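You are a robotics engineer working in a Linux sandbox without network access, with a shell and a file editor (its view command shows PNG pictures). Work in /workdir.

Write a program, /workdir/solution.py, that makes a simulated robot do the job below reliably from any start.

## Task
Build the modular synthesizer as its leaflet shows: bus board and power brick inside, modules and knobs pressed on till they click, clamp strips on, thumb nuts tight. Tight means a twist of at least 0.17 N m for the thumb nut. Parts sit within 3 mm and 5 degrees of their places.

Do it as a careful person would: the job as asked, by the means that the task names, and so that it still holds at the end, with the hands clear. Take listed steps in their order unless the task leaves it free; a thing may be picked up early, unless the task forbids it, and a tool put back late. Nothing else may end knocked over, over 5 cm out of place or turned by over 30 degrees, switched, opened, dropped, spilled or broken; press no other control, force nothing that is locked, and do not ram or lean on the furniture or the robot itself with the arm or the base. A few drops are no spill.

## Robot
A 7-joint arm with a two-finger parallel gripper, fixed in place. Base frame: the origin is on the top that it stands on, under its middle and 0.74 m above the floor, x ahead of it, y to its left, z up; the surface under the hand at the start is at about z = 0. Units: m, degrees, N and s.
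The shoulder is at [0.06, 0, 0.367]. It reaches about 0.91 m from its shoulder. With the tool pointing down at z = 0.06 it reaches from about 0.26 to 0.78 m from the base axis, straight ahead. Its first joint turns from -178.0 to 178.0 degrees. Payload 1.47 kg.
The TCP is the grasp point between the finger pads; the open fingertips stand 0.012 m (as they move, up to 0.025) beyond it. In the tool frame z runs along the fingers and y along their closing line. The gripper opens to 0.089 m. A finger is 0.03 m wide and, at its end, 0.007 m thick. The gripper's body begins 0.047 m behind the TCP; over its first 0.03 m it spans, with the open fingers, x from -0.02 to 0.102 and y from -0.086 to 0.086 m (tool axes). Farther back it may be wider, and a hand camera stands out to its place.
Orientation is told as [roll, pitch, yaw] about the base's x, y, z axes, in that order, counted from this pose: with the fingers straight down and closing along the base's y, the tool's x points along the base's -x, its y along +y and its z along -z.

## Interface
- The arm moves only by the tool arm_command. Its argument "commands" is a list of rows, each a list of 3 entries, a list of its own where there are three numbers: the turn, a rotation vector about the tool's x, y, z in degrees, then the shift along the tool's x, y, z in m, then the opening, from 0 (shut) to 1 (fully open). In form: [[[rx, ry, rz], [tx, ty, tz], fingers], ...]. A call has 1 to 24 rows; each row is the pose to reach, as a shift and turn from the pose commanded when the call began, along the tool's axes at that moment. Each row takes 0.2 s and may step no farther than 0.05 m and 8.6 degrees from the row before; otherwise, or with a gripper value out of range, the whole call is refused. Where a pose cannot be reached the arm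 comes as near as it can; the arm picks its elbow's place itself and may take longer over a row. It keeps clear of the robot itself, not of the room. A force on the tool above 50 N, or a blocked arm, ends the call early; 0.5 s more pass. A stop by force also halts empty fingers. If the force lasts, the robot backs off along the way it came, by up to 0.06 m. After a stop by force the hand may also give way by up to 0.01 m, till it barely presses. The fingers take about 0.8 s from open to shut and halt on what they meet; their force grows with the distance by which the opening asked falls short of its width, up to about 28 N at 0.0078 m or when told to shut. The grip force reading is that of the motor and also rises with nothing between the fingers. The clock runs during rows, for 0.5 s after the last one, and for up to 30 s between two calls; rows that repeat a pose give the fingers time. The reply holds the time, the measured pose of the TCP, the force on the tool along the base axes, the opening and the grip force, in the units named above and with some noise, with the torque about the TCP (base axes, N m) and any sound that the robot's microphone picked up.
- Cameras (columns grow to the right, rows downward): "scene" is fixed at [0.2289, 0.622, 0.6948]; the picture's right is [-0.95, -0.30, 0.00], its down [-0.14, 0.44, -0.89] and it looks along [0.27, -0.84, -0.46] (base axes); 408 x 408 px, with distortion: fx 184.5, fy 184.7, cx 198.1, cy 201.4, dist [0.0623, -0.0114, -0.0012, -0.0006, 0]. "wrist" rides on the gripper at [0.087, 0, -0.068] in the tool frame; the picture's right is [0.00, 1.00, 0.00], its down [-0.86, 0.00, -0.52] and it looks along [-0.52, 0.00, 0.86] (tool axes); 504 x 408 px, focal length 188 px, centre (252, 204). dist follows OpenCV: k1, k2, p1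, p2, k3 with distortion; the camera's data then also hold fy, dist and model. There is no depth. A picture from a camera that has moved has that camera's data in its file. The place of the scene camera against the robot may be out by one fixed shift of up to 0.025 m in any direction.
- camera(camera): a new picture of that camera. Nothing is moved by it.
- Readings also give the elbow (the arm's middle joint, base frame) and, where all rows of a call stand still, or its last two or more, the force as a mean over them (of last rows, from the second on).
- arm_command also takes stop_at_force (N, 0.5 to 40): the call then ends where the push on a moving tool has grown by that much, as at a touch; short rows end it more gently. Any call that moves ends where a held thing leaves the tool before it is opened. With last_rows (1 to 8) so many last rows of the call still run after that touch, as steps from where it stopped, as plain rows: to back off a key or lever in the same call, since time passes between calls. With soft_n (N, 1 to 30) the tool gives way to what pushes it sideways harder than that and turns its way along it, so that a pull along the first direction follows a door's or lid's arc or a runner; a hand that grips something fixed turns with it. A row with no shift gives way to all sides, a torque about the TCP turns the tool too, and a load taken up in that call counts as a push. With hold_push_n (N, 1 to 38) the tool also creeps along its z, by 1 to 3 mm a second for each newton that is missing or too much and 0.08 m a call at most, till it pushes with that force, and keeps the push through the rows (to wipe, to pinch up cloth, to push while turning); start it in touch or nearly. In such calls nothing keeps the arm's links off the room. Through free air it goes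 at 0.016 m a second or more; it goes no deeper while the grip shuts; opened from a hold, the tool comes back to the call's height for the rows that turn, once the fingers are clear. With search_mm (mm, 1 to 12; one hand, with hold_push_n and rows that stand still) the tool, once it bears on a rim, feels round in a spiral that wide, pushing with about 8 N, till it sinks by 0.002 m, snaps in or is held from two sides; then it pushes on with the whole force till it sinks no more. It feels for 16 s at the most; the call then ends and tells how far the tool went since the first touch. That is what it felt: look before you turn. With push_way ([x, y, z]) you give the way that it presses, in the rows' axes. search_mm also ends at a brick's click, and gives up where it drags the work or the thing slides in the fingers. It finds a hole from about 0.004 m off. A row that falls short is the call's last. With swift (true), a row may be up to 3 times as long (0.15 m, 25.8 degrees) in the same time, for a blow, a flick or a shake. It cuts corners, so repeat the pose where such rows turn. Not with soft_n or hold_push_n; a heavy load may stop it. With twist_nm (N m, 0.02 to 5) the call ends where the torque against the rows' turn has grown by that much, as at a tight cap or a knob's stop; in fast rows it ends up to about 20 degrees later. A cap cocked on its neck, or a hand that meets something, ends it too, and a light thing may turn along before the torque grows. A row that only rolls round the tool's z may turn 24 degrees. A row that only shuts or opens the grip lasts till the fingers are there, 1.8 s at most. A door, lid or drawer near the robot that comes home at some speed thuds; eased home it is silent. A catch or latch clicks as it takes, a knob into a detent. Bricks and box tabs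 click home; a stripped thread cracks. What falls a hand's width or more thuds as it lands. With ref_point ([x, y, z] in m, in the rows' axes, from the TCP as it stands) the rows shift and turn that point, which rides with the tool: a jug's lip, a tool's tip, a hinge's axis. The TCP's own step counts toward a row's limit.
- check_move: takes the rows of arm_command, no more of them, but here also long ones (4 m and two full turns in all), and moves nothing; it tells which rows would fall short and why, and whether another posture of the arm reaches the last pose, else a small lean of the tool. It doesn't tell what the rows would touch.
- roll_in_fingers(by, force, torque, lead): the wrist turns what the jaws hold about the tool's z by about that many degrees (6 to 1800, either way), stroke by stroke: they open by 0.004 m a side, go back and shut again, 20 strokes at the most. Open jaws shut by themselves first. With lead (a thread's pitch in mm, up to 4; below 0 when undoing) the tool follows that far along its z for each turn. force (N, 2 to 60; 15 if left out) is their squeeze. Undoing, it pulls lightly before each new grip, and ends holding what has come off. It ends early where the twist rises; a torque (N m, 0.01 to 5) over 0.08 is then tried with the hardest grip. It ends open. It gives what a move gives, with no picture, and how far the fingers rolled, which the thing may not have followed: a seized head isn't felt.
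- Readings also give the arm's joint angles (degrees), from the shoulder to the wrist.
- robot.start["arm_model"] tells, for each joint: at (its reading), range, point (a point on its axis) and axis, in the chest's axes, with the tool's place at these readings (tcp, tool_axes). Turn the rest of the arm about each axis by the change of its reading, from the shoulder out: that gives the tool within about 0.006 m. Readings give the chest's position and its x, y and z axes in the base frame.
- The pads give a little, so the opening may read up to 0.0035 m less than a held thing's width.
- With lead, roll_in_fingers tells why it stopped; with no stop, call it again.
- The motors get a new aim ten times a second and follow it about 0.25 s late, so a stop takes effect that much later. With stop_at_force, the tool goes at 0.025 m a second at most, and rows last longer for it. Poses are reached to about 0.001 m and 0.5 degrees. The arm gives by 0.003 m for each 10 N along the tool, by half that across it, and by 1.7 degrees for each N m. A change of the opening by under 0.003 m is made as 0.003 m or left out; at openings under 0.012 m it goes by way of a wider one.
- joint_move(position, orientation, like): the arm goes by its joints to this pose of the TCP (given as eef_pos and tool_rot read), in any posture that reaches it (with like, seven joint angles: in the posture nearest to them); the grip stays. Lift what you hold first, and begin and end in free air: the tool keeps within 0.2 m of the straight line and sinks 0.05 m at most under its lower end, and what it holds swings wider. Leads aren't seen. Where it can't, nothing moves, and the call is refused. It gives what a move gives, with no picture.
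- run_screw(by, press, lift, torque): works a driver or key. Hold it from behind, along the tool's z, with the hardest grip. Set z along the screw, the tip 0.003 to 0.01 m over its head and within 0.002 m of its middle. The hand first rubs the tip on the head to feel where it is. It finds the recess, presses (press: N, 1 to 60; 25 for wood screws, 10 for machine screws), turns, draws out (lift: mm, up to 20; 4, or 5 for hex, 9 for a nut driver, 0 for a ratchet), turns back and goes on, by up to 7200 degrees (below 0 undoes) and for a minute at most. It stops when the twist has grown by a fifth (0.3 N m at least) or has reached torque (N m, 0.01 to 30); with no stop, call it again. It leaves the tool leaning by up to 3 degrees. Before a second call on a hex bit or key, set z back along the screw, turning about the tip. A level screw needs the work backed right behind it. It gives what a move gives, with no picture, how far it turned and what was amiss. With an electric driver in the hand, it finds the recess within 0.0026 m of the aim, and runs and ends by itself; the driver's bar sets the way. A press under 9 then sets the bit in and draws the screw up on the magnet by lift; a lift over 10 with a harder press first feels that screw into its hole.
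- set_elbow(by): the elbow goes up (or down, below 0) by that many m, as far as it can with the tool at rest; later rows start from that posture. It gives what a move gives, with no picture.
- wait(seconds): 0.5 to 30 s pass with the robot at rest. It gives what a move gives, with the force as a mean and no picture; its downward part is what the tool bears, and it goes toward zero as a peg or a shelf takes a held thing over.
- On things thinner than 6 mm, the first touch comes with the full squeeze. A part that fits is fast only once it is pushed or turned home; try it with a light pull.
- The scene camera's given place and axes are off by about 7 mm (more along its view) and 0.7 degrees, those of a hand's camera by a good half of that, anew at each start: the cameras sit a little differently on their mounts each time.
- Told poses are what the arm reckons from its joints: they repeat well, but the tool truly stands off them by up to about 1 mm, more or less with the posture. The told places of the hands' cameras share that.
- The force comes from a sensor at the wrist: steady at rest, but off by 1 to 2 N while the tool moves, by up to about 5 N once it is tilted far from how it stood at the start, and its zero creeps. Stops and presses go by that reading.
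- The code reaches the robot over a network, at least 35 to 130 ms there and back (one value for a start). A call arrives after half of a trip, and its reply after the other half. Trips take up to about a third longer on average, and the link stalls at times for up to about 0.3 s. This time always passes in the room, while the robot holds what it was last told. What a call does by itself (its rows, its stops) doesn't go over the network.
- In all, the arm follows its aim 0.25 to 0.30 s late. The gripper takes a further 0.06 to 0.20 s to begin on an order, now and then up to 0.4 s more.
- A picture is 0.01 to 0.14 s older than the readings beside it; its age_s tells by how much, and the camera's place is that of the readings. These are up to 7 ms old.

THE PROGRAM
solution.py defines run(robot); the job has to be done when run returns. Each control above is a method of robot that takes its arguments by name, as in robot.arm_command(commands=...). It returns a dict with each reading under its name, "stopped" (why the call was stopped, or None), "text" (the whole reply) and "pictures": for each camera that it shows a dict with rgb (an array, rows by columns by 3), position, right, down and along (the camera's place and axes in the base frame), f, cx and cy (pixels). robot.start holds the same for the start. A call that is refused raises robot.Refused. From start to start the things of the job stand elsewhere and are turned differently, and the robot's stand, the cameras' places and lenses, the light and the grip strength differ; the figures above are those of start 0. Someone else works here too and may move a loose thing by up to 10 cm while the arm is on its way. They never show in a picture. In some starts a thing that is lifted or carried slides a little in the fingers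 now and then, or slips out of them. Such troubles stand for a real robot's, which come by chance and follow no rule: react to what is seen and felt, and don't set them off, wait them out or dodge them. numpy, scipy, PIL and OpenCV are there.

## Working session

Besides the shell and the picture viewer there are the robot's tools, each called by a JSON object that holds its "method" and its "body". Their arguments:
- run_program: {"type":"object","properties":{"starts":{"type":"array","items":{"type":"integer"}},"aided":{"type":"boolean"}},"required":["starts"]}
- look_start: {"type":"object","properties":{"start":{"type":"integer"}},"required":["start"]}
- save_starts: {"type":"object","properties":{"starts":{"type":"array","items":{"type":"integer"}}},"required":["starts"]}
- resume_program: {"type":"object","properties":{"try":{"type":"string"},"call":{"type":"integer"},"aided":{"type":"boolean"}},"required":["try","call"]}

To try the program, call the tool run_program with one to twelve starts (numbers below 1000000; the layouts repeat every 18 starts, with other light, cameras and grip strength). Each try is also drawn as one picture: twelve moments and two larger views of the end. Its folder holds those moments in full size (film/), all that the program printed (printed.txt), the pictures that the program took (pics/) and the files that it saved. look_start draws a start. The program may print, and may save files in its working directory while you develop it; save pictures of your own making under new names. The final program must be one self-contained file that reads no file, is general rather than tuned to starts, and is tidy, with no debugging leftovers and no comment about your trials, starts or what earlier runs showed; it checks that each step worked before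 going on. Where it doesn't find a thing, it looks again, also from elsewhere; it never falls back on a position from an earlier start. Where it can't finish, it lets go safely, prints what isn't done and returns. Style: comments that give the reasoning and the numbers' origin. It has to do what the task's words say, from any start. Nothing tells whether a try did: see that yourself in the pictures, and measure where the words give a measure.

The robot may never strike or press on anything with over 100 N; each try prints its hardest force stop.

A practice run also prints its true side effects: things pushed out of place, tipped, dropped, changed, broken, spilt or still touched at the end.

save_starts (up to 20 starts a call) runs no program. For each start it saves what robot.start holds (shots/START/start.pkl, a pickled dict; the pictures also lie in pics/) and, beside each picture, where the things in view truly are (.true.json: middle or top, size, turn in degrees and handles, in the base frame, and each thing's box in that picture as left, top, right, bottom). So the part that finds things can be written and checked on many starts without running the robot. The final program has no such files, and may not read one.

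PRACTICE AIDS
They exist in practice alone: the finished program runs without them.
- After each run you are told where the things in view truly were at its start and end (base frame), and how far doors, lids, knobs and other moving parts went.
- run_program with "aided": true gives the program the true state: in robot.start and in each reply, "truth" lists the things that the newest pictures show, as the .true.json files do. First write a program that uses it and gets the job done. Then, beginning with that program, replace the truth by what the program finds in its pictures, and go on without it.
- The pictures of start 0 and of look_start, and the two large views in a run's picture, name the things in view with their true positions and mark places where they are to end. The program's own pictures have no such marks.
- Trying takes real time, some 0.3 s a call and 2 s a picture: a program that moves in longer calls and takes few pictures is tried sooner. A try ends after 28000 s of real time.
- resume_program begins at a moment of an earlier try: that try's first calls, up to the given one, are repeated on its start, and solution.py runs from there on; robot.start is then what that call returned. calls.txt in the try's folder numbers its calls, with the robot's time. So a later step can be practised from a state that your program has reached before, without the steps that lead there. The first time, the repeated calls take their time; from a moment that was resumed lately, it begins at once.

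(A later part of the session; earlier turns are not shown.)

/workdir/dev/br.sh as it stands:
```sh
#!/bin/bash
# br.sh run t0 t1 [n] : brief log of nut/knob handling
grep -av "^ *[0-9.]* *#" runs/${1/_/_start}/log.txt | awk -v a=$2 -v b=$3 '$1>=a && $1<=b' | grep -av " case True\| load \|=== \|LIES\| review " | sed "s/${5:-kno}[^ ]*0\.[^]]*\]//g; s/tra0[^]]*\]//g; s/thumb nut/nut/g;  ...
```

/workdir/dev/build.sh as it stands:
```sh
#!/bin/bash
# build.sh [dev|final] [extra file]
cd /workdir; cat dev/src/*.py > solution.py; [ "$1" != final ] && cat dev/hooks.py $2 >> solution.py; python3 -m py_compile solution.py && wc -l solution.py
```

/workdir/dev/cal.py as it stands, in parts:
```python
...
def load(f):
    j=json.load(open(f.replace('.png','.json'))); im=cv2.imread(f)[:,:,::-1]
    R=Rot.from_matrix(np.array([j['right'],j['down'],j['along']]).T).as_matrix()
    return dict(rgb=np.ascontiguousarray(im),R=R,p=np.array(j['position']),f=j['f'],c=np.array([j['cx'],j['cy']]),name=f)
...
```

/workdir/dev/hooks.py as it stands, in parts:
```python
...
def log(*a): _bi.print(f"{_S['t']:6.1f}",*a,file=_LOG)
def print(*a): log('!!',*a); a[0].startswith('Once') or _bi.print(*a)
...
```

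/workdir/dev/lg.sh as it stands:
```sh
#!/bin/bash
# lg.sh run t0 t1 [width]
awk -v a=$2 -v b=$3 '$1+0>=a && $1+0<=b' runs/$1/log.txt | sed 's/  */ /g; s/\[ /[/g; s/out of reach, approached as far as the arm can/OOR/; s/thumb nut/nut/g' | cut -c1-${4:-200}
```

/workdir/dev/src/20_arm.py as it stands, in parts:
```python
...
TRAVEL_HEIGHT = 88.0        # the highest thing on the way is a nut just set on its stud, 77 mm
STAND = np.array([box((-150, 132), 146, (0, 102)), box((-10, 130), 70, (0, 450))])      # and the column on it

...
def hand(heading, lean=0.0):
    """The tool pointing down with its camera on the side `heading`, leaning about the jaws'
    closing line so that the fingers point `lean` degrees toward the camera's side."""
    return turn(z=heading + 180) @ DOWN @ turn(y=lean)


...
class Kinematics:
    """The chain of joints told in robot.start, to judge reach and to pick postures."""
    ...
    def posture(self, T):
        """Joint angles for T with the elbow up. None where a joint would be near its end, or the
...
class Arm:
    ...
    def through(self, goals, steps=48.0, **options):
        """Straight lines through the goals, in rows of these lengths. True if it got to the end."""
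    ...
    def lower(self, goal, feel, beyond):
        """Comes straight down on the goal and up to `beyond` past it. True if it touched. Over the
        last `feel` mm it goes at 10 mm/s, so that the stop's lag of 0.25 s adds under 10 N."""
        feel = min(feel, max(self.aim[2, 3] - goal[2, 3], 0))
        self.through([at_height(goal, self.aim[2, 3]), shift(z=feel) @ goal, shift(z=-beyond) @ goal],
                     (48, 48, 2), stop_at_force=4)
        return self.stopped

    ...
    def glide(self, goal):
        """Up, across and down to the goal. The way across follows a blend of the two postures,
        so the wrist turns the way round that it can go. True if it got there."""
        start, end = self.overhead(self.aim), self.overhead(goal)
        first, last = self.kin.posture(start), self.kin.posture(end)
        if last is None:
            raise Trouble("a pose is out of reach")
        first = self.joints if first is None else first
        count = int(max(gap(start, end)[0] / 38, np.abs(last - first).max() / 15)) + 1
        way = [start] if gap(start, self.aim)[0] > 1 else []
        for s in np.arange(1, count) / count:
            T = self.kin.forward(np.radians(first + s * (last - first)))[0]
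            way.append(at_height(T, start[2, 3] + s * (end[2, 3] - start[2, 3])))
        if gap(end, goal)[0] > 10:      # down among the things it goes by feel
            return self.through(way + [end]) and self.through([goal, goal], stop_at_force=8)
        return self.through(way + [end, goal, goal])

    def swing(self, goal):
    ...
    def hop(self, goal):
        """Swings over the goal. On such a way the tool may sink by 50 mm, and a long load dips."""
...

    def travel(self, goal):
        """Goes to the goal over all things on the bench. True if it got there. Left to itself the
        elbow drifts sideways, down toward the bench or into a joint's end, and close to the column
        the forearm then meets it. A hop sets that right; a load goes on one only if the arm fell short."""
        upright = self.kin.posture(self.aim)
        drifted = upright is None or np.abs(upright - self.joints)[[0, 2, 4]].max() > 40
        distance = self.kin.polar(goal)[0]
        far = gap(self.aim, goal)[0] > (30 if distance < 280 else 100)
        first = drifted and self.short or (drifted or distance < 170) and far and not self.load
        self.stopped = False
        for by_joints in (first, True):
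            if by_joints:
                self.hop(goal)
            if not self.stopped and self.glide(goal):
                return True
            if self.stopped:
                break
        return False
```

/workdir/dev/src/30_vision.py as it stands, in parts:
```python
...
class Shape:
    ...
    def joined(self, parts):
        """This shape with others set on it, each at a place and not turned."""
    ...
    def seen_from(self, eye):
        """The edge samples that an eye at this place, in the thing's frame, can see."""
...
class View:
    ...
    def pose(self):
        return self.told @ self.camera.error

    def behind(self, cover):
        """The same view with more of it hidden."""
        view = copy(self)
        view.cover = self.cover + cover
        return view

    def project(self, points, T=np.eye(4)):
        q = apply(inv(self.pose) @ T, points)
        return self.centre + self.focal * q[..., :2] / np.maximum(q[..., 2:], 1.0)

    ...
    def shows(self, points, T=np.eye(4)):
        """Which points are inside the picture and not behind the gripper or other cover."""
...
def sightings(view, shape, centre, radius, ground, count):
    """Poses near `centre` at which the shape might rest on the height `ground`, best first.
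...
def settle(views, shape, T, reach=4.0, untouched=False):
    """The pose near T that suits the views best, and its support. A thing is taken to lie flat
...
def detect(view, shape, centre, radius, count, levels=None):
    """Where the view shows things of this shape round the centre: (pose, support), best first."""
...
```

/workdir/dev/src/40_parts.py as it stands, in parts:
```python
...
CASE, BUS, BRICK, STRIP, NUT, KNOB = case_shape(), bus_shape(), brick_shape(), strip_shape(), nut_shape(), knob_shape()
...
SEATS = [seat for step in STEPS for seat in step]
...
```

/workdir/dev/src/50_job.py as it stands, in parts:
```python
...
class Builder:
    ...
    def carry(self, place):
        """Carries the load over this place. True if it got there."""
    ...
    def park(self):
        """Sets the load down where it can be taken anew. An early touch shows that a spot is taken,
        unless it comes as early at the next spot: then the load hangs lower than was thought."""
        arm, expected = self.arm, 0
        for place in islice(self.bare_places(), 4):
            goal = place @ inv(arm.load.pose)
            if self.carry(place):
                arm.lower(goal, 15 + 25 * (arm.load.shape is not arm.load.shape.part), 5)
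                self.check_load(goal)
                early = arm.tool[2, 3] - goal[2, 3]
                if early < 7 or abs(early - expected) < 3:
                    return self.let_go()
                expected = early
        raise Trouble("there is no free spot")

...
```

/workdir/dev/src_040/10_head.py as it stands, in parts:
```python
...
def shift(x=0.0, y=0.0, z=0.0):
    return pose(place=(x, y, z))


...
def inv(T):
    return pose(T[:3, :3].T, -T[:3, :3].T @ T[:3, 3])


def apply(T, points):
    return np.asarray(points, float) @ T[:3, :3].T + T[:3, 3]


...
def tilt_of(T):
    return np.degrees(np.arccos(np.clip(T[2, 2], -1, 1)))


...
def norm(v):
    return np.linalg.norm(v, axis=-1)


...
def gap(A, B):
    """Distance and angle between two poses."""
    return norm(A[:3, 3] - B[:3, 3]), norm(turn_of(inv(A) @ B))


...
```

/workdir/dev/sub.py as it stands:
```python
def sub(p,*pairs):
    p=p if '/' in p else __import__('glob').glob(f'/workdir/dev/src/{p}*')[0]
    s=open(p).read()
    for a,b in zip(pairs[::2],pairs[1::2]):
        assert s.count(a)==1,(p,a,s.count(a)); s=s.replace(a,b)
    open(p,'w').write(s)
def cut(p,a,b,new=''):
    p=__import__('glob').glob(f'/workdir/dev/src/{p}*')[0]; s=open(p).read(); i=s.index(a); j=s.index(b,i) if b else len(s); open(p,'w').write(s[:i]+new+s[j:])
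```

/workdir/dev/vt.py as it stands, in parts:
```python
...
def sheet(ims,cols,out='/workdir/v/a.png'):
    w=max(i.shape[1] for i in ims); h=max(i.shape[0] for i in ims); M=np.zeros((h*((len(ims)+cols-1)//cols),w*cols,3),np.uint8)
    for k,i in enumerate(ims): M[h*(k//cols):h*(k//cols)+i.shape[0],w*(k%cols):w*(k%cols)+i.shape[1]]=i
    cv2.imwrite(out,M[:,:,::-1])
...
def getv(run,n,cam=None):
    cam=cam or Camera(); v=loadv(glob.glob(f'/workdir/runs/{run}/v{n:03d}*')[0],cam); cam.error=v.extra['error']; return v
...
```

```bash
cd /workdir; dev/br.sh 041_146 582 1190 70
```

```text
 582 sits nut True 0.79 [0 0 0]
 582 !! RECOVERED nut 78
 584 confirm thu False 54 [0.72, 0.26] [58 2 53]
 584 note thu/side/0.70[142 -47 51] thu/side/0.63[58 3 50]
 597 confirm thu/side/ False 66 [0.7, 0.16] [142 -47 51]
 597 note thu/side/0.72[59 6 50] thu/head/0.70[263 -46 2]
 611 confirm thu True 67 [0.86, 0.79] [255 -49 3]
 611 take thu [0 -0 28] open 34 tool [293 95 32]
 620 confirm thu True 68 [0.52, 0.88] [255 -48 3]
 631 !! DROP thu 7 of 19 [185 -10 116 T0]
 634 !! the nut slipped out of the fingers.
 638 confirm thu False [0] [229 -33 3]
 638 note
 644 confirm thu/side/ False 67 [0.72, 0.15] [59 6 50]
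 644 note thu/side/0.65[1 -21 51] thu/head/0.60[58 5 53]
 657 confirm thu/side/ False 71 [0.65, 0.34] [1 -21 51]
 657 note thu0.49[-4 28 52] thu0.49[-4 -34 52]
 671 confirm thu True 72 [0.49, 0.47] [-0 31 46]
 671 take thu [0 -0 34] open 34 tool [417 -143 80]
 685 confirm thu False 73 [0.46, 0.33] [-0 31 46]
 685 !! the nut is not where it was.
 691 confirm thu False 73 [0.46, 0.31] [-0 31 46]
 691 note thu/head/0.60[64 7 52]
 703 confirm thu True 72 [0.5, 0.47] [-15 -36 66]
 703 take thu [-1 0 30 T10] open 34 tool [473 -105 96 T10]
 711 confirm thu False 76 [0.46, 0.22] [-15 -36 66]
 711 !! the nut is not where it was.
 719 confirm thu False 76 [0.46, 0.31] [-15 -36 66]
 719 note thu0.54[-7 23 53] thu/side/0.60[-7 -43 51] thu/head/0.65[64 8 52]
 785 survey thu/side/0.60[-7 -43 51] thu/head/0.65[64 8 52] thu/side/0.67[158 -13 1] thu0.50[-6 -19 53] thu/side/0.60[-12 12 53] 
 791 confirm thu/side/ False 81 [0.67, 0.29] [158 -13 1]
 791 note thu/side/0.62[162 -18 1]
 804 confirm thu/side/ False 82 [0.6, 0.31] [-12 12 53]
 804 note thu0.56[-4 28 52]
 901 survey thu/side/0.60[-7 -43 51] thu0.51[12 -20 50] thu/head/0.74[59 8 54 T15] thu/head/0.82[159 -14 2] thu0.46[-2 29 54] 
 907 confirm thu True 93 [0.72, 0.61] [159 -15 -0]
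 907 take thu [0 -0 34] open 30 tool [337 3 34]
 926 confirm thu/side/ True 105 [0.55, 0.63] [163 -14 -0]
 926 !! the nut is not where it was.
 936 confirm thu False 90 [0.51, 0.27] [12 -20 50]
 936 note thu0.48[-10 -23 51] thu/side/0.66[-13 25 52]
 998 survey thu0.45[-49 -115 2] thu0.83[159 -15 2] thu0.53[60 6 51] thu0.47[-8 -19 52] thu/side/0.61[-11 13 53] 
1003 confirm thu True 110 [0.5, 0.66] [159 -15 -0]
1003 take thu [0 -0 34] open 34 tool [337 3 34]
1022 confirm thu/side/ True 116 [0.62, 0.61] [163 -13 -0]
1034 !! the fingers did not get hold of the nut.
1083 survey thu0.45[-49 -115 2] thu0.47[-8 -19 52] thu0.78[159 -17 2] thu/side/0.71[56 5 52] thu/side/0.60[-12 12 52] 
1087 confirm thu/side/ True 120 [0.69, 0.68] [162 -17 -0]
1116 lowered True off [ -0.12 -0 -10.66]
1125 confirm thu/side/ False [0.16] [154 25 0]
1125 note thu0.55[15 -23 52] thu0.49[3 27 53] thu/side/0.67[54 4 51] thu/head/0.77[153 18 2]
1135 confirm thu True 127 [0.73, 0.55] [152 18 0]
1135 take thu [-8 -0 28] open 30 tool [312 -19 28]
1150 !! the fingers did not get hold of the nut.
1154 confirm thu False [0.45] [152 18 0]
1154 note thu0.51[4 28 52] thu/side/0.72[62 6 53] thu/side/0.60[18 -2 54] thu/head/0.77[154 18 2]
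1164 confirm thu/head/ True 129 [0.52, 0.42] [155 21 0]
1164 take thu/head/ [0 -0 35] open 20 tool [314 -25 35]
1182 !! the hand did not get over the nut.
1182 !! FAILED nut time
1189 confirm thu False 109 [0.45, 0.19] [-49 -115 2]
1189 note thu0.51[-23 -33 52]
```

```bash
cd /workdir; dev/lg.sh 041_start146 1164 1183 230; echo; dev/lg.sh 041_start146 1425 1460 230; python3 dev/d5.py 041_146 158 0 7 105 130 >/dev/null 2>&1; cat dev/d5.py
```

```text
1164.7 #423 arm_2 [197.4 -13.9 89.2 y144.7 T0.4] F [0.1, -0.8, 0.4] w 30.0 [6 -2 1 172 0 9 87] 
1164.7 #424 v130 locate nut tilt 134 [58.7 6.6 63.3 y-121.9]
1164.7 confirm thu/head/ True 129 [0.52, 0.42] [155.6 21.4 0.1 y-134.9] moved [4.3 0. ]
1164.7 take thu/head/ tool on part [0.0 -0.0 35.0 y-0.0] open 20 tool [314.2 -25.5 35.0 y135.0]
1177.5 #425 arm_24 [166.6 9.8 112.9 y-60.3] F [0.2, -0.6, 0.2] w 20.0 [23 -10 -30 172 -17 18 -66] 
1179.9 #426 arm_9 [155.3 20.4 113.1 y0.2] F [0.2, -0.5, 0.1] w 20.0 [30 -11 -43 171 -24 19 -125] 
1182.8 #427 arm_2 [154.1 19.8 74.2 y0.1 T0.6] F [0.4, -0.7, 0.4] w 20.0 [37 6 -33 170 30 6 -161] stops so far: 1, the hardest at 51 N | stopped in row 2: the force on the tool passed its limit at 51 N (the readings are from after 
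1182.8 !! Once more: the hand did not get over the nut.
1182.8 !! FAILED nut time
1182.8 === install nut [-122. -58. 58.] real 1794 cpu 410

1430.1 #502 arm_24 [169.3 5.5 117.7 y149.8 T4.3] F [-0.1, -0.8, 0.4] w 0.0 [-8 -9 8 168 2 24 73] stops so far: 1, the hardest at 51 N
1431.5 #503 arm_4 [185.3 6.0 112.0 y124.2] F [0.0, -0.7, 0.3] w 0.0 [-8 -11 13 174 9 17 96] stops so far: 1, the hardest at 51 N
1433.1 #504 arm_2 [185.5 5.3 93.2 y124.3] F [0.0, -0.6, 0.3] w 0.0 [-10 -4 14 174 7 10 98] stops so far: 1, the hardest at 51 N
1433.1 #505 v160 locate nut tilt 134 [58.7 6.6 63.3 y-121.9]
1433.1 confirm thu True 159 [0.7, 0.67] [155.8 51.9 0.2 y-134.9] moved [2.2 0. ]
1433.1 take thu tool on part [0.0 -0.0 28.4 y-0.0] open 30 tool [292.4 -46.8 28.4 y135.0]
1446.1 #506 arm_24 [159.2 31.5 112.9 y-76.1 T0.6] F [0.0, -0.6, 0.5] w 30.0 [10 -11 -21 174 -14 18 -56] stops so far: 1, the hardest at 51 N
1448.9 #507 arm_11 [148.1 45.6 112.5 y0.3 T0.3] F [0.0, -0.8, 0.3] w 30.0 [19 -12 -38 173 -25 18 -130] stops so far: 1, the hardest at 51 N
1452.8 #508 arm_3 [151.3 54.4 70.1 y-1.6 T6.7] F [0.0, -1.7, 0.9] w 34.4 [55 9 -53 173 21 2 -152] stops so far: 2, the hardest at 126 N | stopped in row 2: the force on the tool passed its limit at 126 N (the readings are from aft
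1452.8 !! Once more: the hand did not get over the nut.
1456.7 #509 arm_12 [83.6 51.9 122.4 y-56.0 T29.8] F [-0.1, -0.7, 0.3] w 30.0 [46 31 -62 136 26 64 -118] stops so far: 2, the hardest at 126 N
1457.7 #510 arm_2 [84.1 52.1 172.6 y-56.0 T29.6] F [-0.1, -0.9, 0.2] w 30.0 [55 23 -73 136 18 69 -113] stops so far: 2, the hardest at 126 N
1459.9 #511 join0 [82.8 52.3 171.8 y-56.2 T29.9] F [0.0, -0.5, 0.4] w 30.0 [-17 7 -1 136 -3 67 -94] stops so far: 2, the hardest at 126 N
# d5.py run x y z n0 n1 [max]: crops round a case-frame place in the nearest views of that range
exec(open('/workdir/dev/vt.py').read())
run=sys.argv[1].replace('_','_start'); q=np.array(sys.argv[2:5],float); ims=[]; L=[]
for n in range(int(sys.argv[5]),int(sys.argv[6])+1):
    v=getv(run,n); p=apply(v.extra['case'],q); d=norm(p-v.pose[:3,3])
    if v.shows(p[None])[0] and not blocked(apply(inv(v.extra['case']),v.pose[:3,3]),q[None]+3*UP,CASE.blocks)[0]: L.append((d,n,v,p))
for d,n,v,p in sorted(sorted(L,key=lambda x:x[0])[:int(sys.argv[7]) if len(sys.argv)>7 else 10],key=lambda x:x[1]):
    u=v.project(p); im=cv2.resize((255*(v.image/255)**(1/1.4)).astype(np.uint8),None,fx=d/55,fy=d/55,interpolation=cv2.INTER_CUBIC)
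    im=cv2.getRectSubPix(im,(260,260),tuple(map(float,u*d/55))); cv2.putText(im,f'{n} {v.tag} {d:.0f}',(2,14),0,0.5,(255,0,0)); ims.append(im)
sheet(ims,5)
```

```bash
cd /workdir; cat > dev/j1.py <<'EOF'
import re,glob,sys,numpy as np
pat=re.compile(r'^\s*([\d.]+)\s+#(\d+) (\w+).*?\[(-?[\d.]+) (-?[\d.]+) (-?[\d.]+) y(-?[\d.]+)(?: T([\d.]+))?\] F .*? w ([\d.]+) \[([-\d ]+)\](.*)')
out=[]; tot=0
for f in sorted(sum((glob.glob(f'runs/{p}*/log.txt') for p in sys.argv[1:]),[])):
    prev=None
    for l in open(f,errors='ignore'):
        m=pat.match(l)
        if not m: continue
        p=np.array(m.group(4,5,6),float); q=np.array(m.group(10).split(),float); cur=(p,float(m.group(7)),q,float(m.group(1)))
        if prev and m.group(3).startswith('arm') and p[2]<prev[0][2]-10 and np.hypot(*(p-prev[0])[:2])<35 and abs((cur[1]-prev[1]+180)%360-180)<15:
            tot+=1; d=np.abs(q-prev[2])
            if d[[0,2,4]].max()>22: out.append((d[[0,2,4]].max(),f[5:17],m.group(2),m.group(3),round(cur[3]-prev[3],1),round(prev[0][2]),round(p[2]),m.group(8),prev[2].astype(int).tolist(),q.astype(int).tolist(),'STOP' if 'passed' in l else 'T' if 'TOUCH' in l else 'OOR' if 'out of reach' in l else ''))
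        prev=cur
print(tot,len(out))
for o in sorted(out,reverse=True)[:int(40)]: print(*o[1:])
EOF
python3 dev/j1.py 038 039 041; grep -a "passed its" runs/0[23]*/log.txt runs/040*/log.txt | cut -c1-170 | sed 's/  */ /g'
```

```text
2586 143
041_start153 685 arm_14 5.9 116 28 None [-3, -11, -45, 170, -24, 20, 64] [-22, 22, -3, 157, 78, 1, -13] T
041_start153 798 arm_13 5.7 116 28 0.4 [-71, -10, 36, 169, 17, 20, -9] [-41, 21, -11, 163, -49, -5, 41] T
038_start136 152 arm_19 5.8 139 80 None [-3, -14, -60, 162, -26, 27, 139] [-5, 12, -44, 160, 38, 14, 92] T
041_start140 155 arm_19 5.6 139 80 0.5 [1, -12, -65, 160, -25, 28, 140] [-8, 14, -42, 158, 38, 15, 93] T
038_start140 144 arm_19 5.7 140 80 0.7 [0, -12, -64, 160, -24, 28, 139] [-6, 14, -44, 158, 39, 15, 93] T
038_start133 143 arm_19 5.8 139 80 0.5 [-1, -12, -63, 160, -24, 27, 138] [-5, 14, -45, 158, 39, 16, 93] T
041_start157 355 arm_3 3.8 112 64 None [31, -14, -51, 172, -33, 20, 42] [80, -30, -112, 165, -85, 27, 79] 
041_start146 559 arm_2 3.4 113 74 None [24, -13, -44, 173, -29, 19, -127] [71, -32, -105, 166, -82, 31, -91] T
041_start146 414 arm_3 2.9 112 60 0.4 [25, -11, -36, 172, -20, 18, 54] [18, 10, -11, 168, 41, 3, 11] 
041_start155 398 arm_2 2.2 111 80 None [40, -9, -61, 168, -26, 19, -113] [42, 8, -47, 166, 34, 10, -154] 
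041_start152 243 arm_3 2.8 115 66 9.8 [-5, -19, -66, 168, -34, 35, 22] [55, -11, -126, 167, -33, 19, 22] 
041_start146 347 arm_2 2.6 113 67 0.4 [44, -7, -49, 167, -17, 18, -122] [42, 12, -30, 164, 43, 8, -165] 
041_start155 591 arm_2 3.7 111 64 None [-22, -12, 66, 168, 34, 20, 56] [22, 9, 7, 168, -16, 4, 91] 
041_start152 565 arm_2 2.7 112 65 None [-52, -12, 33, 174, 22, 18, -10] [-51, 7, 14, 171, -37, 3, 29] 
041_start153 765 arm_3 2.9 112 60 None [-36, -12, -30, 174, -19, 18, 12] [-45, 8, -3, 172, 38, 0, -26] 
041_start148 505 arm_14 5.6 126 44 24.9 [-52, -15, 62, 166, -19, 32, 130] [-42, 22, 40, 157, -76, 40, 175] T
039_start145 421 arm_5 2.4 164 67 10.2 [25, -22, 0, 173, 3, 19, -7] [-19, 21, 57, 169, 59, -21, -55] 
038_start134 447 arm_4 2.2 113 66 None [-52, -14, 49, 172, 32, 20, 49] [-26, 6, 6, 173, -24, 1, 94] 
041_start146 427 arm_2 2.9 113 74 0.6 [30, -11, -43, 171, -24, 19, -125] [37, 6, -33, 170, 30, 6, -161] STOP
041_start154 175 arm_19 5.8 140 80 0.6 [-10, -12, -52, 162, -21, 27, 136] [-11, 11, -39, 160, 31, 13, 98] T
041_start153 770 arm_13 6.5 117 28 0.4 [-26, -16, -44, 173, -31, 21, 4] [-64, 19, 8, 171, 14, -11, -26] T
039_start154 152 arm_18 6.0 140 80 0.7 [-10, -12, -52, 162, -21, 26, 135] [-11, 11, -39, 160, 30, 13, 99] T
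041_start154 323 arm_16 3.4 80 46 None [-2, 1, -42, 173, 9, 6, -142] [-43, 14, 8, 169, 38, -4, -163] T
041_start153 728 arm_13 5.9 116 28 0.4 [-81, -14, 28, 174, 20, 20, -30] [-53, 20, -15, 170, -29, -11, 5] T
041_start148 466 arm_2 2.7 112 66 None [-70, -5, 43, 166, 12, 18, 51] [-62, 12, 22, 164, -36, 7, 86] 
038_start138 141 arm_19 5.8 139 80 None [-108, -9, 52, 161, 16, 26, -70] [-103, 12, 36, 159, -31, 13, -37] T
041_start153 671 arm_13 6.5 116 28 0.4 [-5, -15, -34, 174, -25, 20, 30] [-37, 19, 12, 171, 18, -11, 0] T
041_start153 666 arm_3 2.9 112 60 0.3 [-15, -12, -19, 174, -14, 17, 24] [-21, 7, 1, 173, 32, 0, -7] 
041_start153 599 arm_3 3.2 113 66 10.4 [19, -6, 13, 174, 27, 2, -26] [-22, 24, 59, 167, 65, -23, -62] 
041_start146 508 arm_3 3.9 112 70 6.7 [19, -12, -38, 173, -25, 18, -130] [55, 9, -53, 173, 21, 2, -152] STOP
041_start140 705 arm_3 2.5 113 75 None [2, -6, -48, 166, -13, 18, 56] [-2, 9, -33, 164, 32, 10, 24] T
041_start140 694 arm_3 2.8 113 62 None [-10, -6, -36, 167, -11, 18, -125] [-18, 12, -15, 164, 33, 5, -156] 
041_start140 629 arm_2 3.4 114 67 0.4 [-49, -13, 49, 172, 32, 20, -16] [-19, 6, 5, 171, -12, 2, 14] 
038_start144 254 arm_5 2.6 105 64 9.7 [-42, -15, 50, 171, 22, 36, -15] [-53, 8, 47, 168, -22, 18, 16] 
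041_start148 487 arm_3 2.9 117 67 24.9 [-67, -12, 51, 170, -33, 28, -46] [-77, 15, 52, 162, -76, 38, -13] 
041_start146 594 arm_2 2.7 113 71 0.5 [14, -12, -33, 173, -21, 18, -134] [14, 3, -19, 175, 22, 2, -163] 
041_start154 430 arm_2 2.6 112 70 None [-68, -11, 28, 173, 17, 18, -149] [-71, 5, 17, 171, -25, 4, -120] 
041_start153 803 arm_8 6.1 179 110 29.8 [-67, -39, 34, 173, 30, 45, -21] [-85, 15, 43, 145, -12, 55, 10] 
041_start153 657 arm_14 5.7 119 31 10.2 [-16, -14, -12, 173, -29, 27, -47] [-12, 19, -23, 163, -69, 3, -11] T
041_start154 685 arm_13 5.6 123 39 None [-35, -15, 18, 174, 13, 21, -14] [-19, 16, -9, 169, -26, -5, 14] T
runs/027_start104/log.txt:1001.3 #264 roll0 [128.9 66.0 82.6 y122.7] F [1.4, -0.1, -5.9] w 23.6 [-43 -1 -25 175 -4 6 83] stops so far: 1, the hardest at 52 N | st
runs/027_start112/log.txt: 996.0 #268 roll0 [126.9 65.3 82.4 y149.9 T1.1] F [-2.5, 3.4, 9.7] w 24.0 [-31 -1 -36 175 3 5 51] stops so far: 1, the hardest at 50 N 
runs/027_start112/log.txt: 997.4 #269 roll0 [127.0 65.7 82.2 y149.6 T1.3] F [-1.4, 1.1, 4.3] w 24.3 [-30 -1 -36 175 4 5 50] stops so far: 2, the hardest at 53 N 
runs/031_start112/log.txt:1110.5 #41 roll0 [160.8 -224.7 82.2 y-74.1 T0.4] F [1.1, 4.8, 4.3] w 24.3 [-34 0 -32 173 0 8 9] stops so far: 1, the hardest at 56 N 
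runs/040_start145/log.txt: 787.8 #296 arm_2 [177.3 -174.4 61.9 y-59.1 T54.5] F [0.2, 0.4, 0.2] w 34.0 [ -14 34 4 133 84 53 -164] stops so far: 1, the hardest
runs/040_start153/log.txt: 939.5 #336 arm_8 [154.8 41.2 73.3 y-1.1] F [-0.4, 2.3, 0.9] w 30.0 [ 10 8 -20 165 22 8 -167] stops so far: 1, the hardest at 50 N
```

```bash
cd /workdir; cat > /tmp/k.py <<'EOF'
import pickle,glob
exec(''.join(open(f).read() for f in sorted(glob.glob('/workdir/dev/src/*.py'))))
st=pickle.load(open(sorted(glob.glob('shots/*/start.pkl'))[0],'rb')); K=Kinematics(st); print(np.degrees(K.limits).round().tolist())
for r in (270,283,296,315,340,370):
    print(r,[None if (q:=K.posture(shift(r,0,z)@hand(135+180))) is None else q[1:6].round().astype(int).tolist() for z in (163,112,60,28)])
EOF
python3 /tmp/k.py; grep -a "join0" runs/041_start1{46,53,54}/log.txt | awk '{print}' | grep -a " 1[67][0-9] " | head -8 | cut -c1-140 | sed 's/  */ /g'
```

```text
[[-175.0, 175.0], [-116.0, 118.0], [-175.0, 175.0], [-3.0, 181.0], [-175.0, 175.0], [-95.0, 178.0], [-175.0, 175.0]]
270 [None, None, None, None]
283 [None, None, None, [19, 0, 173, 0, -13]]
296 [[-29, 0, 175, 0, 35], None, [7, 0, 174, 0, -1], [19, 0, 171, 0, -11]]
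315 [[-24, 0, 171, 0, 33], [-9, 0, 172, 0, 17], [9, 0, 170, 0, 1], [20, 0, 168, 0, -8]]
340 [[-18, 0, 167, 0, 31], [-5, 0, 167, 0, 17], [11, 0, 166, 0, 3], [21, 0, 164, 0, -4]]
370 [[-12, 0, 161, 0, 31], [0, 0, 162, 0, 18], [14, 0, 160, 0, 6], [22, 0, 158, 0, -1]]
runs/041_start146/log.txt: 517.1 #229 join0 [339.3 25.6 164.5 y-149.9 T24.7] F [0.1, -0.2, 0.4] w 34.0 [ 22 -30 0 173 17 58 25] 
runs/041_start146/log.txt:1162.0 #421 join0 [198.1 -13.7 162.7 y144.7] F [0.0, -0.6, 0.5] w 30.0 [ 7 -25 0 172 0 33 87] 
runs/041_start146/log.txt:1401.3 #491 join0 [158.5 19.4 162.7 y-7.5] F [-0.1, -0.8, 0.1] w 0.0 [ -6 -24 1 172 1 32 -133] stops
runs/041_start146/log.txt:1638.5 #561 join0 [133.5 86.2 162.7 y-56.1] F [-0.2, -0.8, 0.0] w 30.0 [-20 -28 -2 174 -2 34 -99] stops so f
runs/041_start153/log.txt:1587.8 #554 join0 [140.8 158.5 172.9 y44.6 T9.5] F [1.9, 1.7, -0.3] w 19.4 [-36 -18 0 162 -9 43 149] 
runs/041_start153/log.txt:1971.9 #689 join0 [173.5 160.6 179.5 y-177.3 T0.4] F [1.4, 2.2, -0.4] w 24.7 [-40 -35 -1 174 -1 40 0] 
runs/041_start153/log.txt:2407.5 #806 join0 [140.5 158.4 161.8 y178.6 T0.3] F [1.1, 2.0, -0.4] w 29.6 [-40 -21 0 169 -1 32 5] 
runs/041_start154/log.txt: 496.1 #215 join0 [331.7 1.9 165.6 y-152.1 T24.9] F [-0.6, -0.2, 0.4] w 34.4 [-22 -33 -1 175 17 59 26] 
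```

```bash
cd /workdir; cat > /tmp/e.py <<'EOF'
exec(open('/workdir/dev/sub.py').read())
sub('20','''        if gap(end, goal)[0] > 10:      # down among the things it goes by feel
            return self.through(way + [end]) and self.through([goal, goal], stop_at_force=8)
        return self.through(way + [end, goal, goal])
''','''        if gap(end, goal)[0] < 10:
            return self.through(way + [end, goal, goal])
        if not self.through(way + [end]):
            return False
        self.right_elbow(goal)
        return not self.stopped and self.through([goal, goal], CAREFUL, stop_at_force=8)
''','''    def travel(self, goal):''','''    def right_elbow(self, goal):
        """Close to the stand the wrist is nearly straight, and on the way down to a goal there it makes
        wild turns if the elbow is to one side. A hop on the spot puts the elbow upright first."""
        here, upright = self.aim, self.kin.posture(goal)
        if upright is not None and upright[3] > 162 and abs(self.joints[2] - upright[2]) > 12:
            self.hop(here)
            self.through([here], stop_at_force=8)

    def travel(self, goal):''','(48, 48, 2), stop_at_force=4)','(48, CAREFUL, 2), stop_at_force=4)',
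'''STAND = np.array(''','''CAREFUL = 7.0               # a row's length down among the things; in longer ones the tool strays from the line
STAND = np.array(''')
sub('50','''            if self.carry(place):
                arm.lower(''','''            if self.carry(place):
                arm.right_elbow(goal)
                arm.lower(''')
EOF
python3 /tmp/e.py; dev/build.sh dev dev/drop.py; python3 dev/d5.py 041_146 158 -14 7 81 122 15; dev/br.sh 041_157 300 930 60 "[kt][nh][ou]"
```

```text
2023 solution.py
 314 lowered True off [ 0.01 -0.07 0.67]
 317 sits green module True 0.87 [-0 -1 1 T0]
 321 lowered True off [ 0.12 0.49 -0.54]
 330 confirm whi True 7 [0.91, 0.96] [-372 -131 4]
 330 take whi [6 -0 55 T39] open 32 tool [825 -327 59 T39]
 337 confirm whi True 37 [0.43, 0.99] [-371 -132 4]
 349 !! the white module slipped out of the fingers.
 352 confirm whi False [0.29] [-93 162 0]
 352 note whi0.50[36 91 25] whi/side/0.85[-68 157 15 T70]
 376 confirm whi/side/ True 39 [0.7, 0.87] [-69 161 16 T79]
 376 take whi/side/ [-24 0 55 T46] open 32 tool [428 -278 50 T33]
 390 confirm whi/side/ True 40 [0.84, 0.63] [-69 160 16 T78]
 404 !! the white module slipped out of the fingers.
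 407 confirm whi False [0.14] [-80 151 0]
 407 note whi/side/0.64[-93 215 22 T83]
 426 confirm whi False 39 [0.5, 0.08] [36 91 25]
 426 note whi0.55[45 139 16 T7]
 452 confirm whi False 43 [0.55, 0.12] [45 139 16 T7]
 452 note whi0.51[142 37 47 T4]
 474 confirm whi False 44 [0.51, 0.06] [142 37 47 T4]
 474 note whi0.58[82 -7 27] whi0.47[172 4 49]
 569 survey cla0.89[-8 -169 18] cla0.85[-6 -122 18] whi0.47[172 4 49] whi/side/0.75[70 -1 61 T54] whi/side/0.70[-70 -11 80 T29] whi0.52[38 153 3 T22] 
 578 confirm whi/side/ False 49 [0.75, 0.29] [70 -1 61 T54]
 578 note whi0.51[76 -7 49 T5] whi0.50[77 -133 7 T3]
 752 survey cla0.89[-8 -169 18] cla0.85[-6 -122 18] whi0.47[172 4 49] whi/side/0.70[-70 -11 80 T29] whi0.50[77 -133 7 T3] whi/side/0.82[90 -0 59 T37] 
 760 confirm whi/side/ False 56 [0.82, 0.31] [90 -0 59 T37]
 760 note whi0.53[82 0 29 T7] whi0.45[100 -139 3]
 785 confirm whi True 72 [0.52, 0.51] [80 0 29]
 785 take whi [-0 -0 51] open 20 tool [416 -104 80]
 795 confirm whi True 73 [0.54, 0.49] [80 1 28]
 808 !! the fingers did not get hold of the white module.
 885 survey cla0.89[-8 -169 18] cla0.85[-6 -122 18] whi0.47[172 4 49] whi/side/0.70[-70 -11 80 T29] whi0.50[-169 12 -0 T15] whi0.45[100 -139 3] whi0.4
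 924 !! FAILED white module time
```

View /workdir/v/a.png

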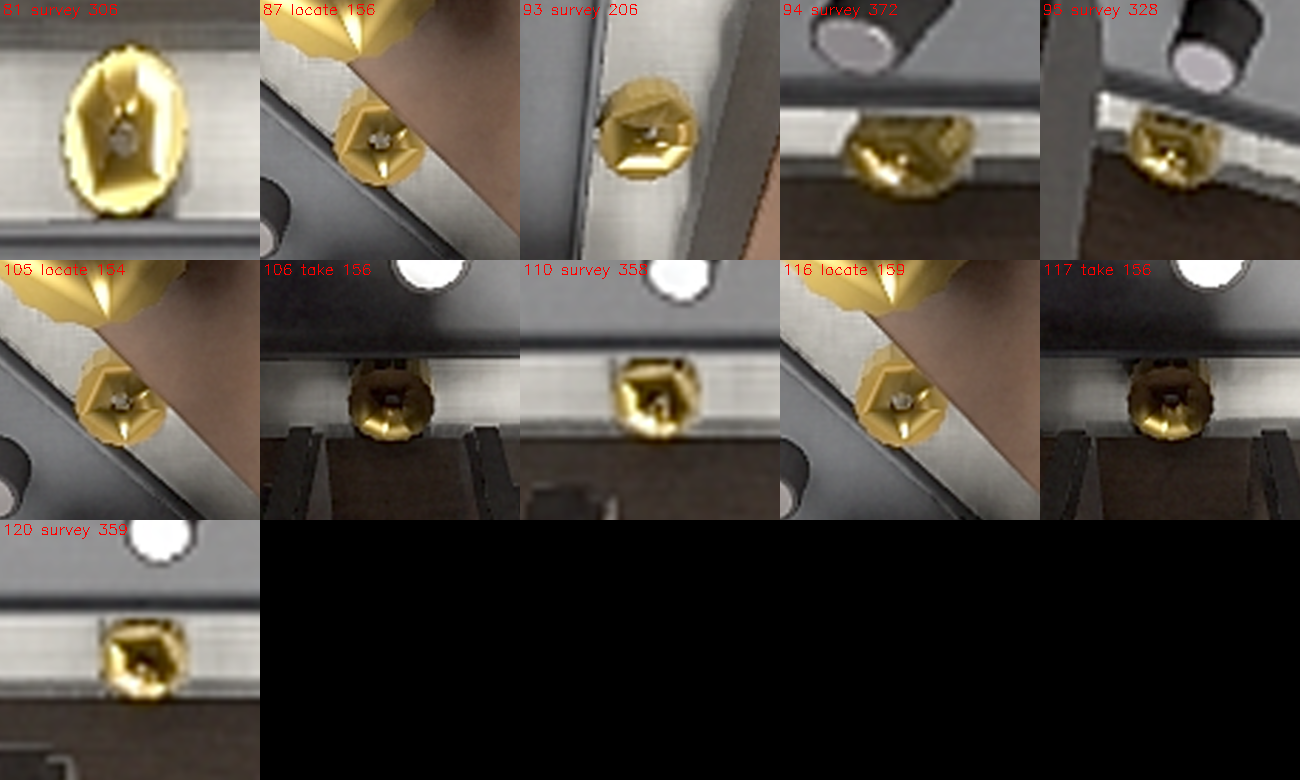

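```bash
cd /workdir; cat > /tmp/d.py <<'EOF'
exec(open('/workdir/dev/vt.py').read())
run='041_start157'; q=np.array([-112,222,20.]); ims=[]
for n in range(41,72):
    v=getv(run,n); p=apply(v.extra['case'],q); d=norm(p-v.pose[:3,3])
    if v.shows(p[None])[0]:
        u=v.project(p); k=d/130; im=cv2.resize(v.image.astype(np.uint8),None,fx=k,fy=k,interpolation=cv2.INTER_CUBIC)
        im=cv2.getRectSubPix(im,(300,300),tuple(map(float,u*k))); cv2.putText(im,f'{n} {v.tag} {d:.0f}',(2,14),0,0.5,(255,0,0)); ims.append((d,im))
        W=[s.shape for s in SEATS if s.shape.name.startswith('white')][0]
        if d<330: print(n,round(d),[(round(s,2),(inv(v.extra['case'])@T)[:3,3].round().tolist(),round(tilt_of(T))) for T,s in detect(v,W.lies[1],p,90,3)])
sheet([i for _,i in sorted(ims,key=lambda x:x[0])[:8]],4)
EOF
python3 /tmp/d.py; dev/lg.sh 041_start157 390 408 170
```

```text
41 190 []
42 252 [(np.float64(0.76), [-91.0, 218.0, 13.0], 84)]
43 281 [(np.float64(0.82), [-95.0, 214.0, 17.0], 79)]
57 281 [(np.float64(0.79), [-97.0, 215.0, 16.0], 79)]
65 217 [(np.float64(0.7), [-96.0, 216.0, 14.0], 81)]
68 239 [(np.float64(0.77), [-93.0, 214.0, 14.0], 79)]
 390.1 #156 arm_2 [-45.6 98.2 76.7 y111.5 T33.5] F [-0.2, -0.3, -0.5] w 32.0 [30 46 -50 130 3 24 98] 
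 390.1 #157 v41 take white mixer module tilt 79 [-62.3 141.8 20.1 y-68.8]
 390.1 confirm whi/side/ True 40 [0.84, 0.63] [-69.7 160.8 16.1 y-66.8 T78.8] moved [0.7 0.9]
 399.2 #158 arm_9 [-52.1 114.9 51.0 y111.5 T33.0] F [-0.5, -0.4, -0.7] w 32.0 [24 50 -47 129 5 19 97] 
 400.7 #159 arm_2 [-51.9 114.9 51.0 y111.5 T32.9] F [-0.5, -0.2, -0.8] w 22.1 [24 50 -47 129 5 20 97] 
 403.4 #160 arm_24 [-57.7 147.7 140.7 y168.9 T36.8] F [-0.1, -0.6, -0.6] w 0.0 [23 34 -52 129 -18 35 52] stopped in row 10: the held thing left the tool
 404.9 #161 arm_4 [-57.6 147.8 140.7 y168.9 T36.8] F [-0.3, -0.6, -0.6] w 0.0 [23 34 -52 129 -18 35 52] 
 404.9 !! Once more: the white module slipped out of the fingers.
 407.6 #162 arm_10 [-56.1 160.1 191.1 y-161.7] F [-0.4, -0.4, -0.2] w 0.0 [-9 12 -34 129 10 41 -23] 
 407.6 #163 v42 locate white mixer module tilt 79 [-114.8 225.1 20.2 y-29.8]
 407.6 confirm whi False [0.14] [-80.7 151.7 0.1 y27.8] moved [0. 0.]
 407.6 note whi/side/0.64[-93.0 215.1 22.3 y-44.6 T83.0]
```

View /workdir/v/a.png

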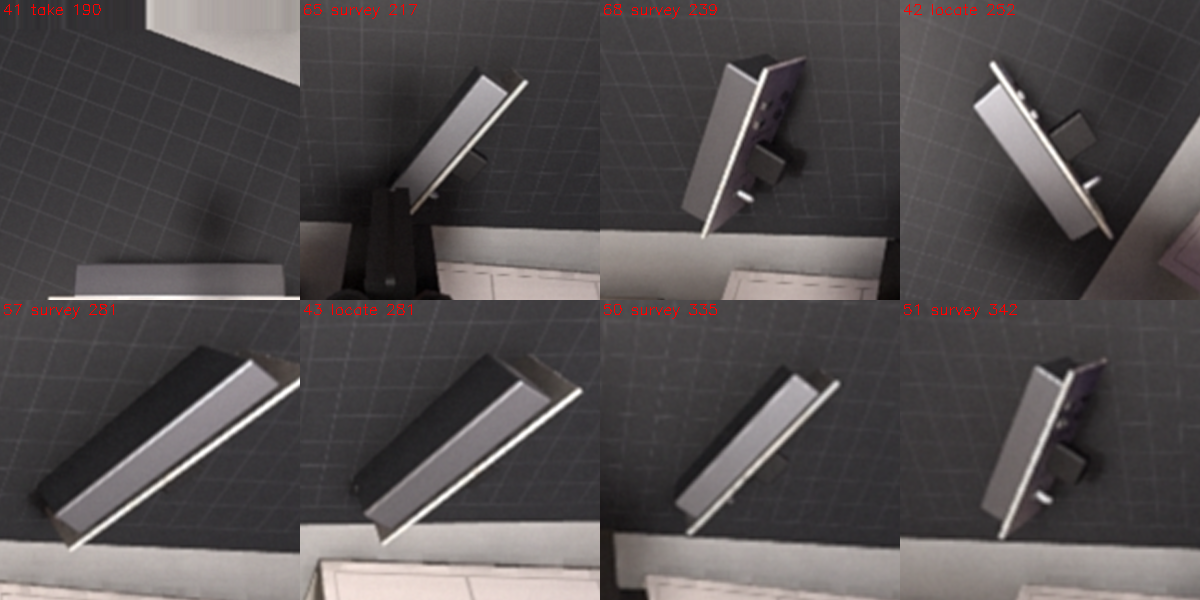

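```bash
cd /workdir; cat > /tmp/d.py <<'EOF'
exec(open('/workdir/dev/vt.py').read())
import time
run='041_start157'; W=[s.shape for s in SEATS if s.shape.name.startswith('white')][0]; q=np.array([-95,215,16.])
for n,c,r in ((42,(-81,152),160),(43,(36,91),160),(50,(0,150),180),(51,(-250,150),180),(57,(70,-1),160),(65,(-70,160),120),(68,(-220,160),120)):
    v=getv(run,n); C=v.extra['case']; shape=CASE.joined([(SEATS[k].shape,np.array(SEATS[k].place,float)) for k in v.extra['built']])
    v=v.behind([(C,[b+[[1,1,0],[-1,-1,-3]] for b in shape.blocks])]); t=time.time()
    S=sightings(v,W.lies[1],apply(C,(*c,10)),r,2.0,3)
    print(n,[(k,(inv(C)@T)[:3,3].round().astype(int).tolist(),round(tilt_of(T)),round(settle([v],W.lies[1],T)[1],2)) for k,T in enumerate(S) if norm(((inv(C)@T)[:3,3]-q)[:2])<60],len(S),round(time.time()-t))
    print('   ',[(round(s,2),(inv(C)@T)[:3,3].round().tolist(),round(tilt_of(T))) for T,s in detect(v,W.lies[1],apply(C,(*c,10)),r,3)])
EOF
python3 /tmp/d.py | sed 's/np.float64//g'; grep -a " v5[01] \| v6[58] " runs/041_start157/log.txt | cut -c1-100
```

```text
42 [(0, [-96, 217, 18], 79, (0.65)), (1, [-99, 243, 18], 79, (0.46)), (3, [-128, 236, 18], 79, (0.47)), (6, [-121, 206, 18], 79, (0.33)), (7, [-97, 229, 10], 30, (0.46)), (8, [-135, 245, 31], 125, (0.37)), (9, [-83, 218, 31], 125, (0.51)), (11, [-96, 209, 21], 20, (0.39))] 13 4
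    [((0.65), [-93.0, 215.0, 22.0], 83)]
43 [(3, [-75, 205, 31], 125, (0.39))] 13 4
    []
50 [(0, [-100, 216, 18], 79, (0.7)), (1, [-96, 214, 31], 125, (0.68)), (2, [-105, 231, 10], 30, (0.51)), (3, [-71, 217, 18], 79, (0.4)), (4, [-115, 225, 31], 125, (0.53)), (5, [-94, 225, 10], 30, (0.5)), (6, [-111, 223, 18], 79, (0.48))] 13 3
    [((0.7), [-101.0, 219.0, 13.0], 62)]
51 [(0, [-89, 215, 18], 79, (0.78)), (1, [-111, 177, 18], 79, (0.34)), (2, [-95, 219, 15], 55, (0.55)), (7, [-90, 227, 10], 30, (0.52)), (10, [-126, 243, 31], 125, (0.54))] 13 3
    [((0.78), [-93.0, 214.0, 14.0], 78)]
57 [] 13 4
    []
65 [(0, [-96, 217, 18], 79, (0.68)), (2, [-119, 179, 18], 79, (0.44))] 13 3
    [((0.68), [-98.0, 219.0, 14.0], 67)]
68 [(1, [-130, 235, 31], 125, (0.37)), (2, [-104, 190, 18], 79, (0.45)), (5, [-109, 195, 15], 55, (0.35)), (7, [-119, 221, 10], 30, (0.52)), (9, [-123, 229, 18], 79, (0.5)), (11, [-127, 224, 21], 20, (0.33))] 13 3
    []
 546.6    #179 v50 survey white mixer module tilt 79 [-114.8 225.1 20.2 y-29.8]
 553.4    #181 v51 survey white mixer module tilt 79 [-114.8 225.1 20.2 y-29.8]
 701.7    #211 v65 survey white mixer module tilt 79 [-114.8 225.1 20.2 y-29.8]
 723.8    #217 v68 survey white mixer module tilt 79 [-114.8 225.1 20.2 y-29.8]
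```

```bash
cd /workdir; grep -a "^ *[0-9.]* survey" runs/041_start157/log.txt | tail -3 | sed 's/[kt][nh][ou][^ ]*0\.[^]]*\]//g; s/tra0[^]]*\]//g; s/cla0[^]]*\]//g; s/ y-\?[0-9.]*//g; s/\.[0-9]\([] ]\)/\1/g; s/  */ /g'; dev/lg.sh 041_start157 569 580 150
```

```text
 885 survey whi0.47[172 4 49] whi/side/0.70[-70 -11 80 T29] whi0.50[-169 12 -0 T15] whi0.45[100 -139 3] whi0.48[-107 -149 -5] whi0.49[-1 114 0 T10] whi/side/0.75[70 -0 61 T55] whi0.51[-277 153 14 T29] whi/side/0.76[-92 214 12 T78] whi0.47[234 -108 8] 
1188 survey whi0.50[-168 11 0 T15] whi0.45[101 -140 3] whi0.48[-107 -150 -5] whi0.51[-276 152 14 T29] whi/side/0.76[-91 213 12 T78] whi0.75[83 -3 34 T5] whi0.51[6 108 -0 T2] 
1384 survey whi0.50[-168 11 0 T15] whi0.45[101 -140 3] whi0.48[-107 -150 -5] whi0.51[-276 152 14 T29] whi/side/0.76[-91 213 12 T78] whi0.75[83 -3 34 T5] whi0.51[6 108 -0 T2] 
 569.6 #184 arm_14 [248.8 -205.9 237.7 y-96.2] F [-0.5, -0.6, -0.3] w 0.0 [40 -3 -18 136 -1 47 -15] 
 569.6 #185 v53 survey white mixer module tilt 79 [-114.8 225.1 20.2 y-29.8]
 569.6 survey cla0.89[-8.9 -169.5 18.0 y-2.3] cla0.85[-6.8 -122.9 18.4 y-2.2] thu0.93[363.4 22.8 1.8 y-134.8] thu0.90[313.3 29.4 2.1 y-134.8] thu0.87[
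 578.4 #186 arm_16 [136.7 -1.3 129.5 y179.9 T0.3] F [-0.5, -0.9, 0.0] w 0.0 [19 -2 -31 159 -3 22 36] 
 578.4 #187 v54 locate white mixer module tilt 79 [-114.8 225.1 20.2 y-29.8]
 578.4 confirm whi/side/ False 49 [0.75, 0.29] [70.8 -1.1 61.5 y-179.8 T54.5] moved [0. 0.]
 578.4 note whi0.51[76.9 -7.6 49.1 y-0.9 T5.0] whi0.50[77.0 -133.8 7.7 y90.1 T3.4]
```

```bash
cd /workdir; grep -a "^ *[0-9.]* survey" runs/041_start157/log.txt | sed -n 2,3p | sed 's/[kt][nh][ou][^ ]*0\.[^]]*\]//g; s/tra0[^]]*\]//g; s/cla0[^]]*\]//g; s/ y-\?[0-9.]*//g; s/\.[0-9]\([] ]\)/\1/g; s/  */ /g'; python3 dev/d5.py 041_157 0 0 40 46 56 5;  python3 - <<'EOF'
exec(open('/workdir/dev/vt.py').read())
v=getv('041_start157',49); W=[s.shape for s in SEATS if s.shape.name.startswith('white')][0]
C=v.extra['case']; im=cv2.resize(v.image.astype(np.uint8),None,fx=3,fy=3,interpolation=cv2.INTER_CUBIC)
for T,s in detect(v,W.lies[1],apply(C,(0,0,10)),180,3,(2.,28.,50.)):
    print(round(s,2),(inv(C)@T)[:3,3].round(),round(tilt_of(T)))
    if s>0.68:
        for p in v.project(W.lies[1].seen_from(apply(inv(T),v.pose[:3,3]))[:,0],T): cv2.circle(im,tuple((p*3+1).astype(int).tolist()),2,(255,0,255),-1)
u=(v.project(apply(C,(0,0,30)))*3).astype(int); cv2.imwrite('/workdir/v/a.png',im[max(u[1]-230,0):u[1]+230,max(u[0]-400,0):u[0]+400,::-1])
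EOF
```

```text
 569 survey whi0.47[172 4 49] whi/side/0.75[70 -1 61 T54] whi/side/0.70[-70 -11 80 T29] whi0.52[38 153 3 T22] whi/side/0.78[-93 214 13 T78] whi0.58[-110 -145 1 T17] 
 752 survey whi0.47[172 4 49] whi/side/0.70[-70 -11 80 T29] whi0.50[77 -133 7 T3] whi/side/0.82[90 -0 59 T37] whi0.46[317 -113 3 T5] whi0.46[34 155 -0 T2] whi/side/0.69[-98 219 13 T66] whi0.48[-112 -152 0] whi0.50[-169 12 -0 T15] whi0.46[-220 109 -4] 
0.74 [71. -1. 60.] 125
0.65 [-30. -11.  77.] 132
```

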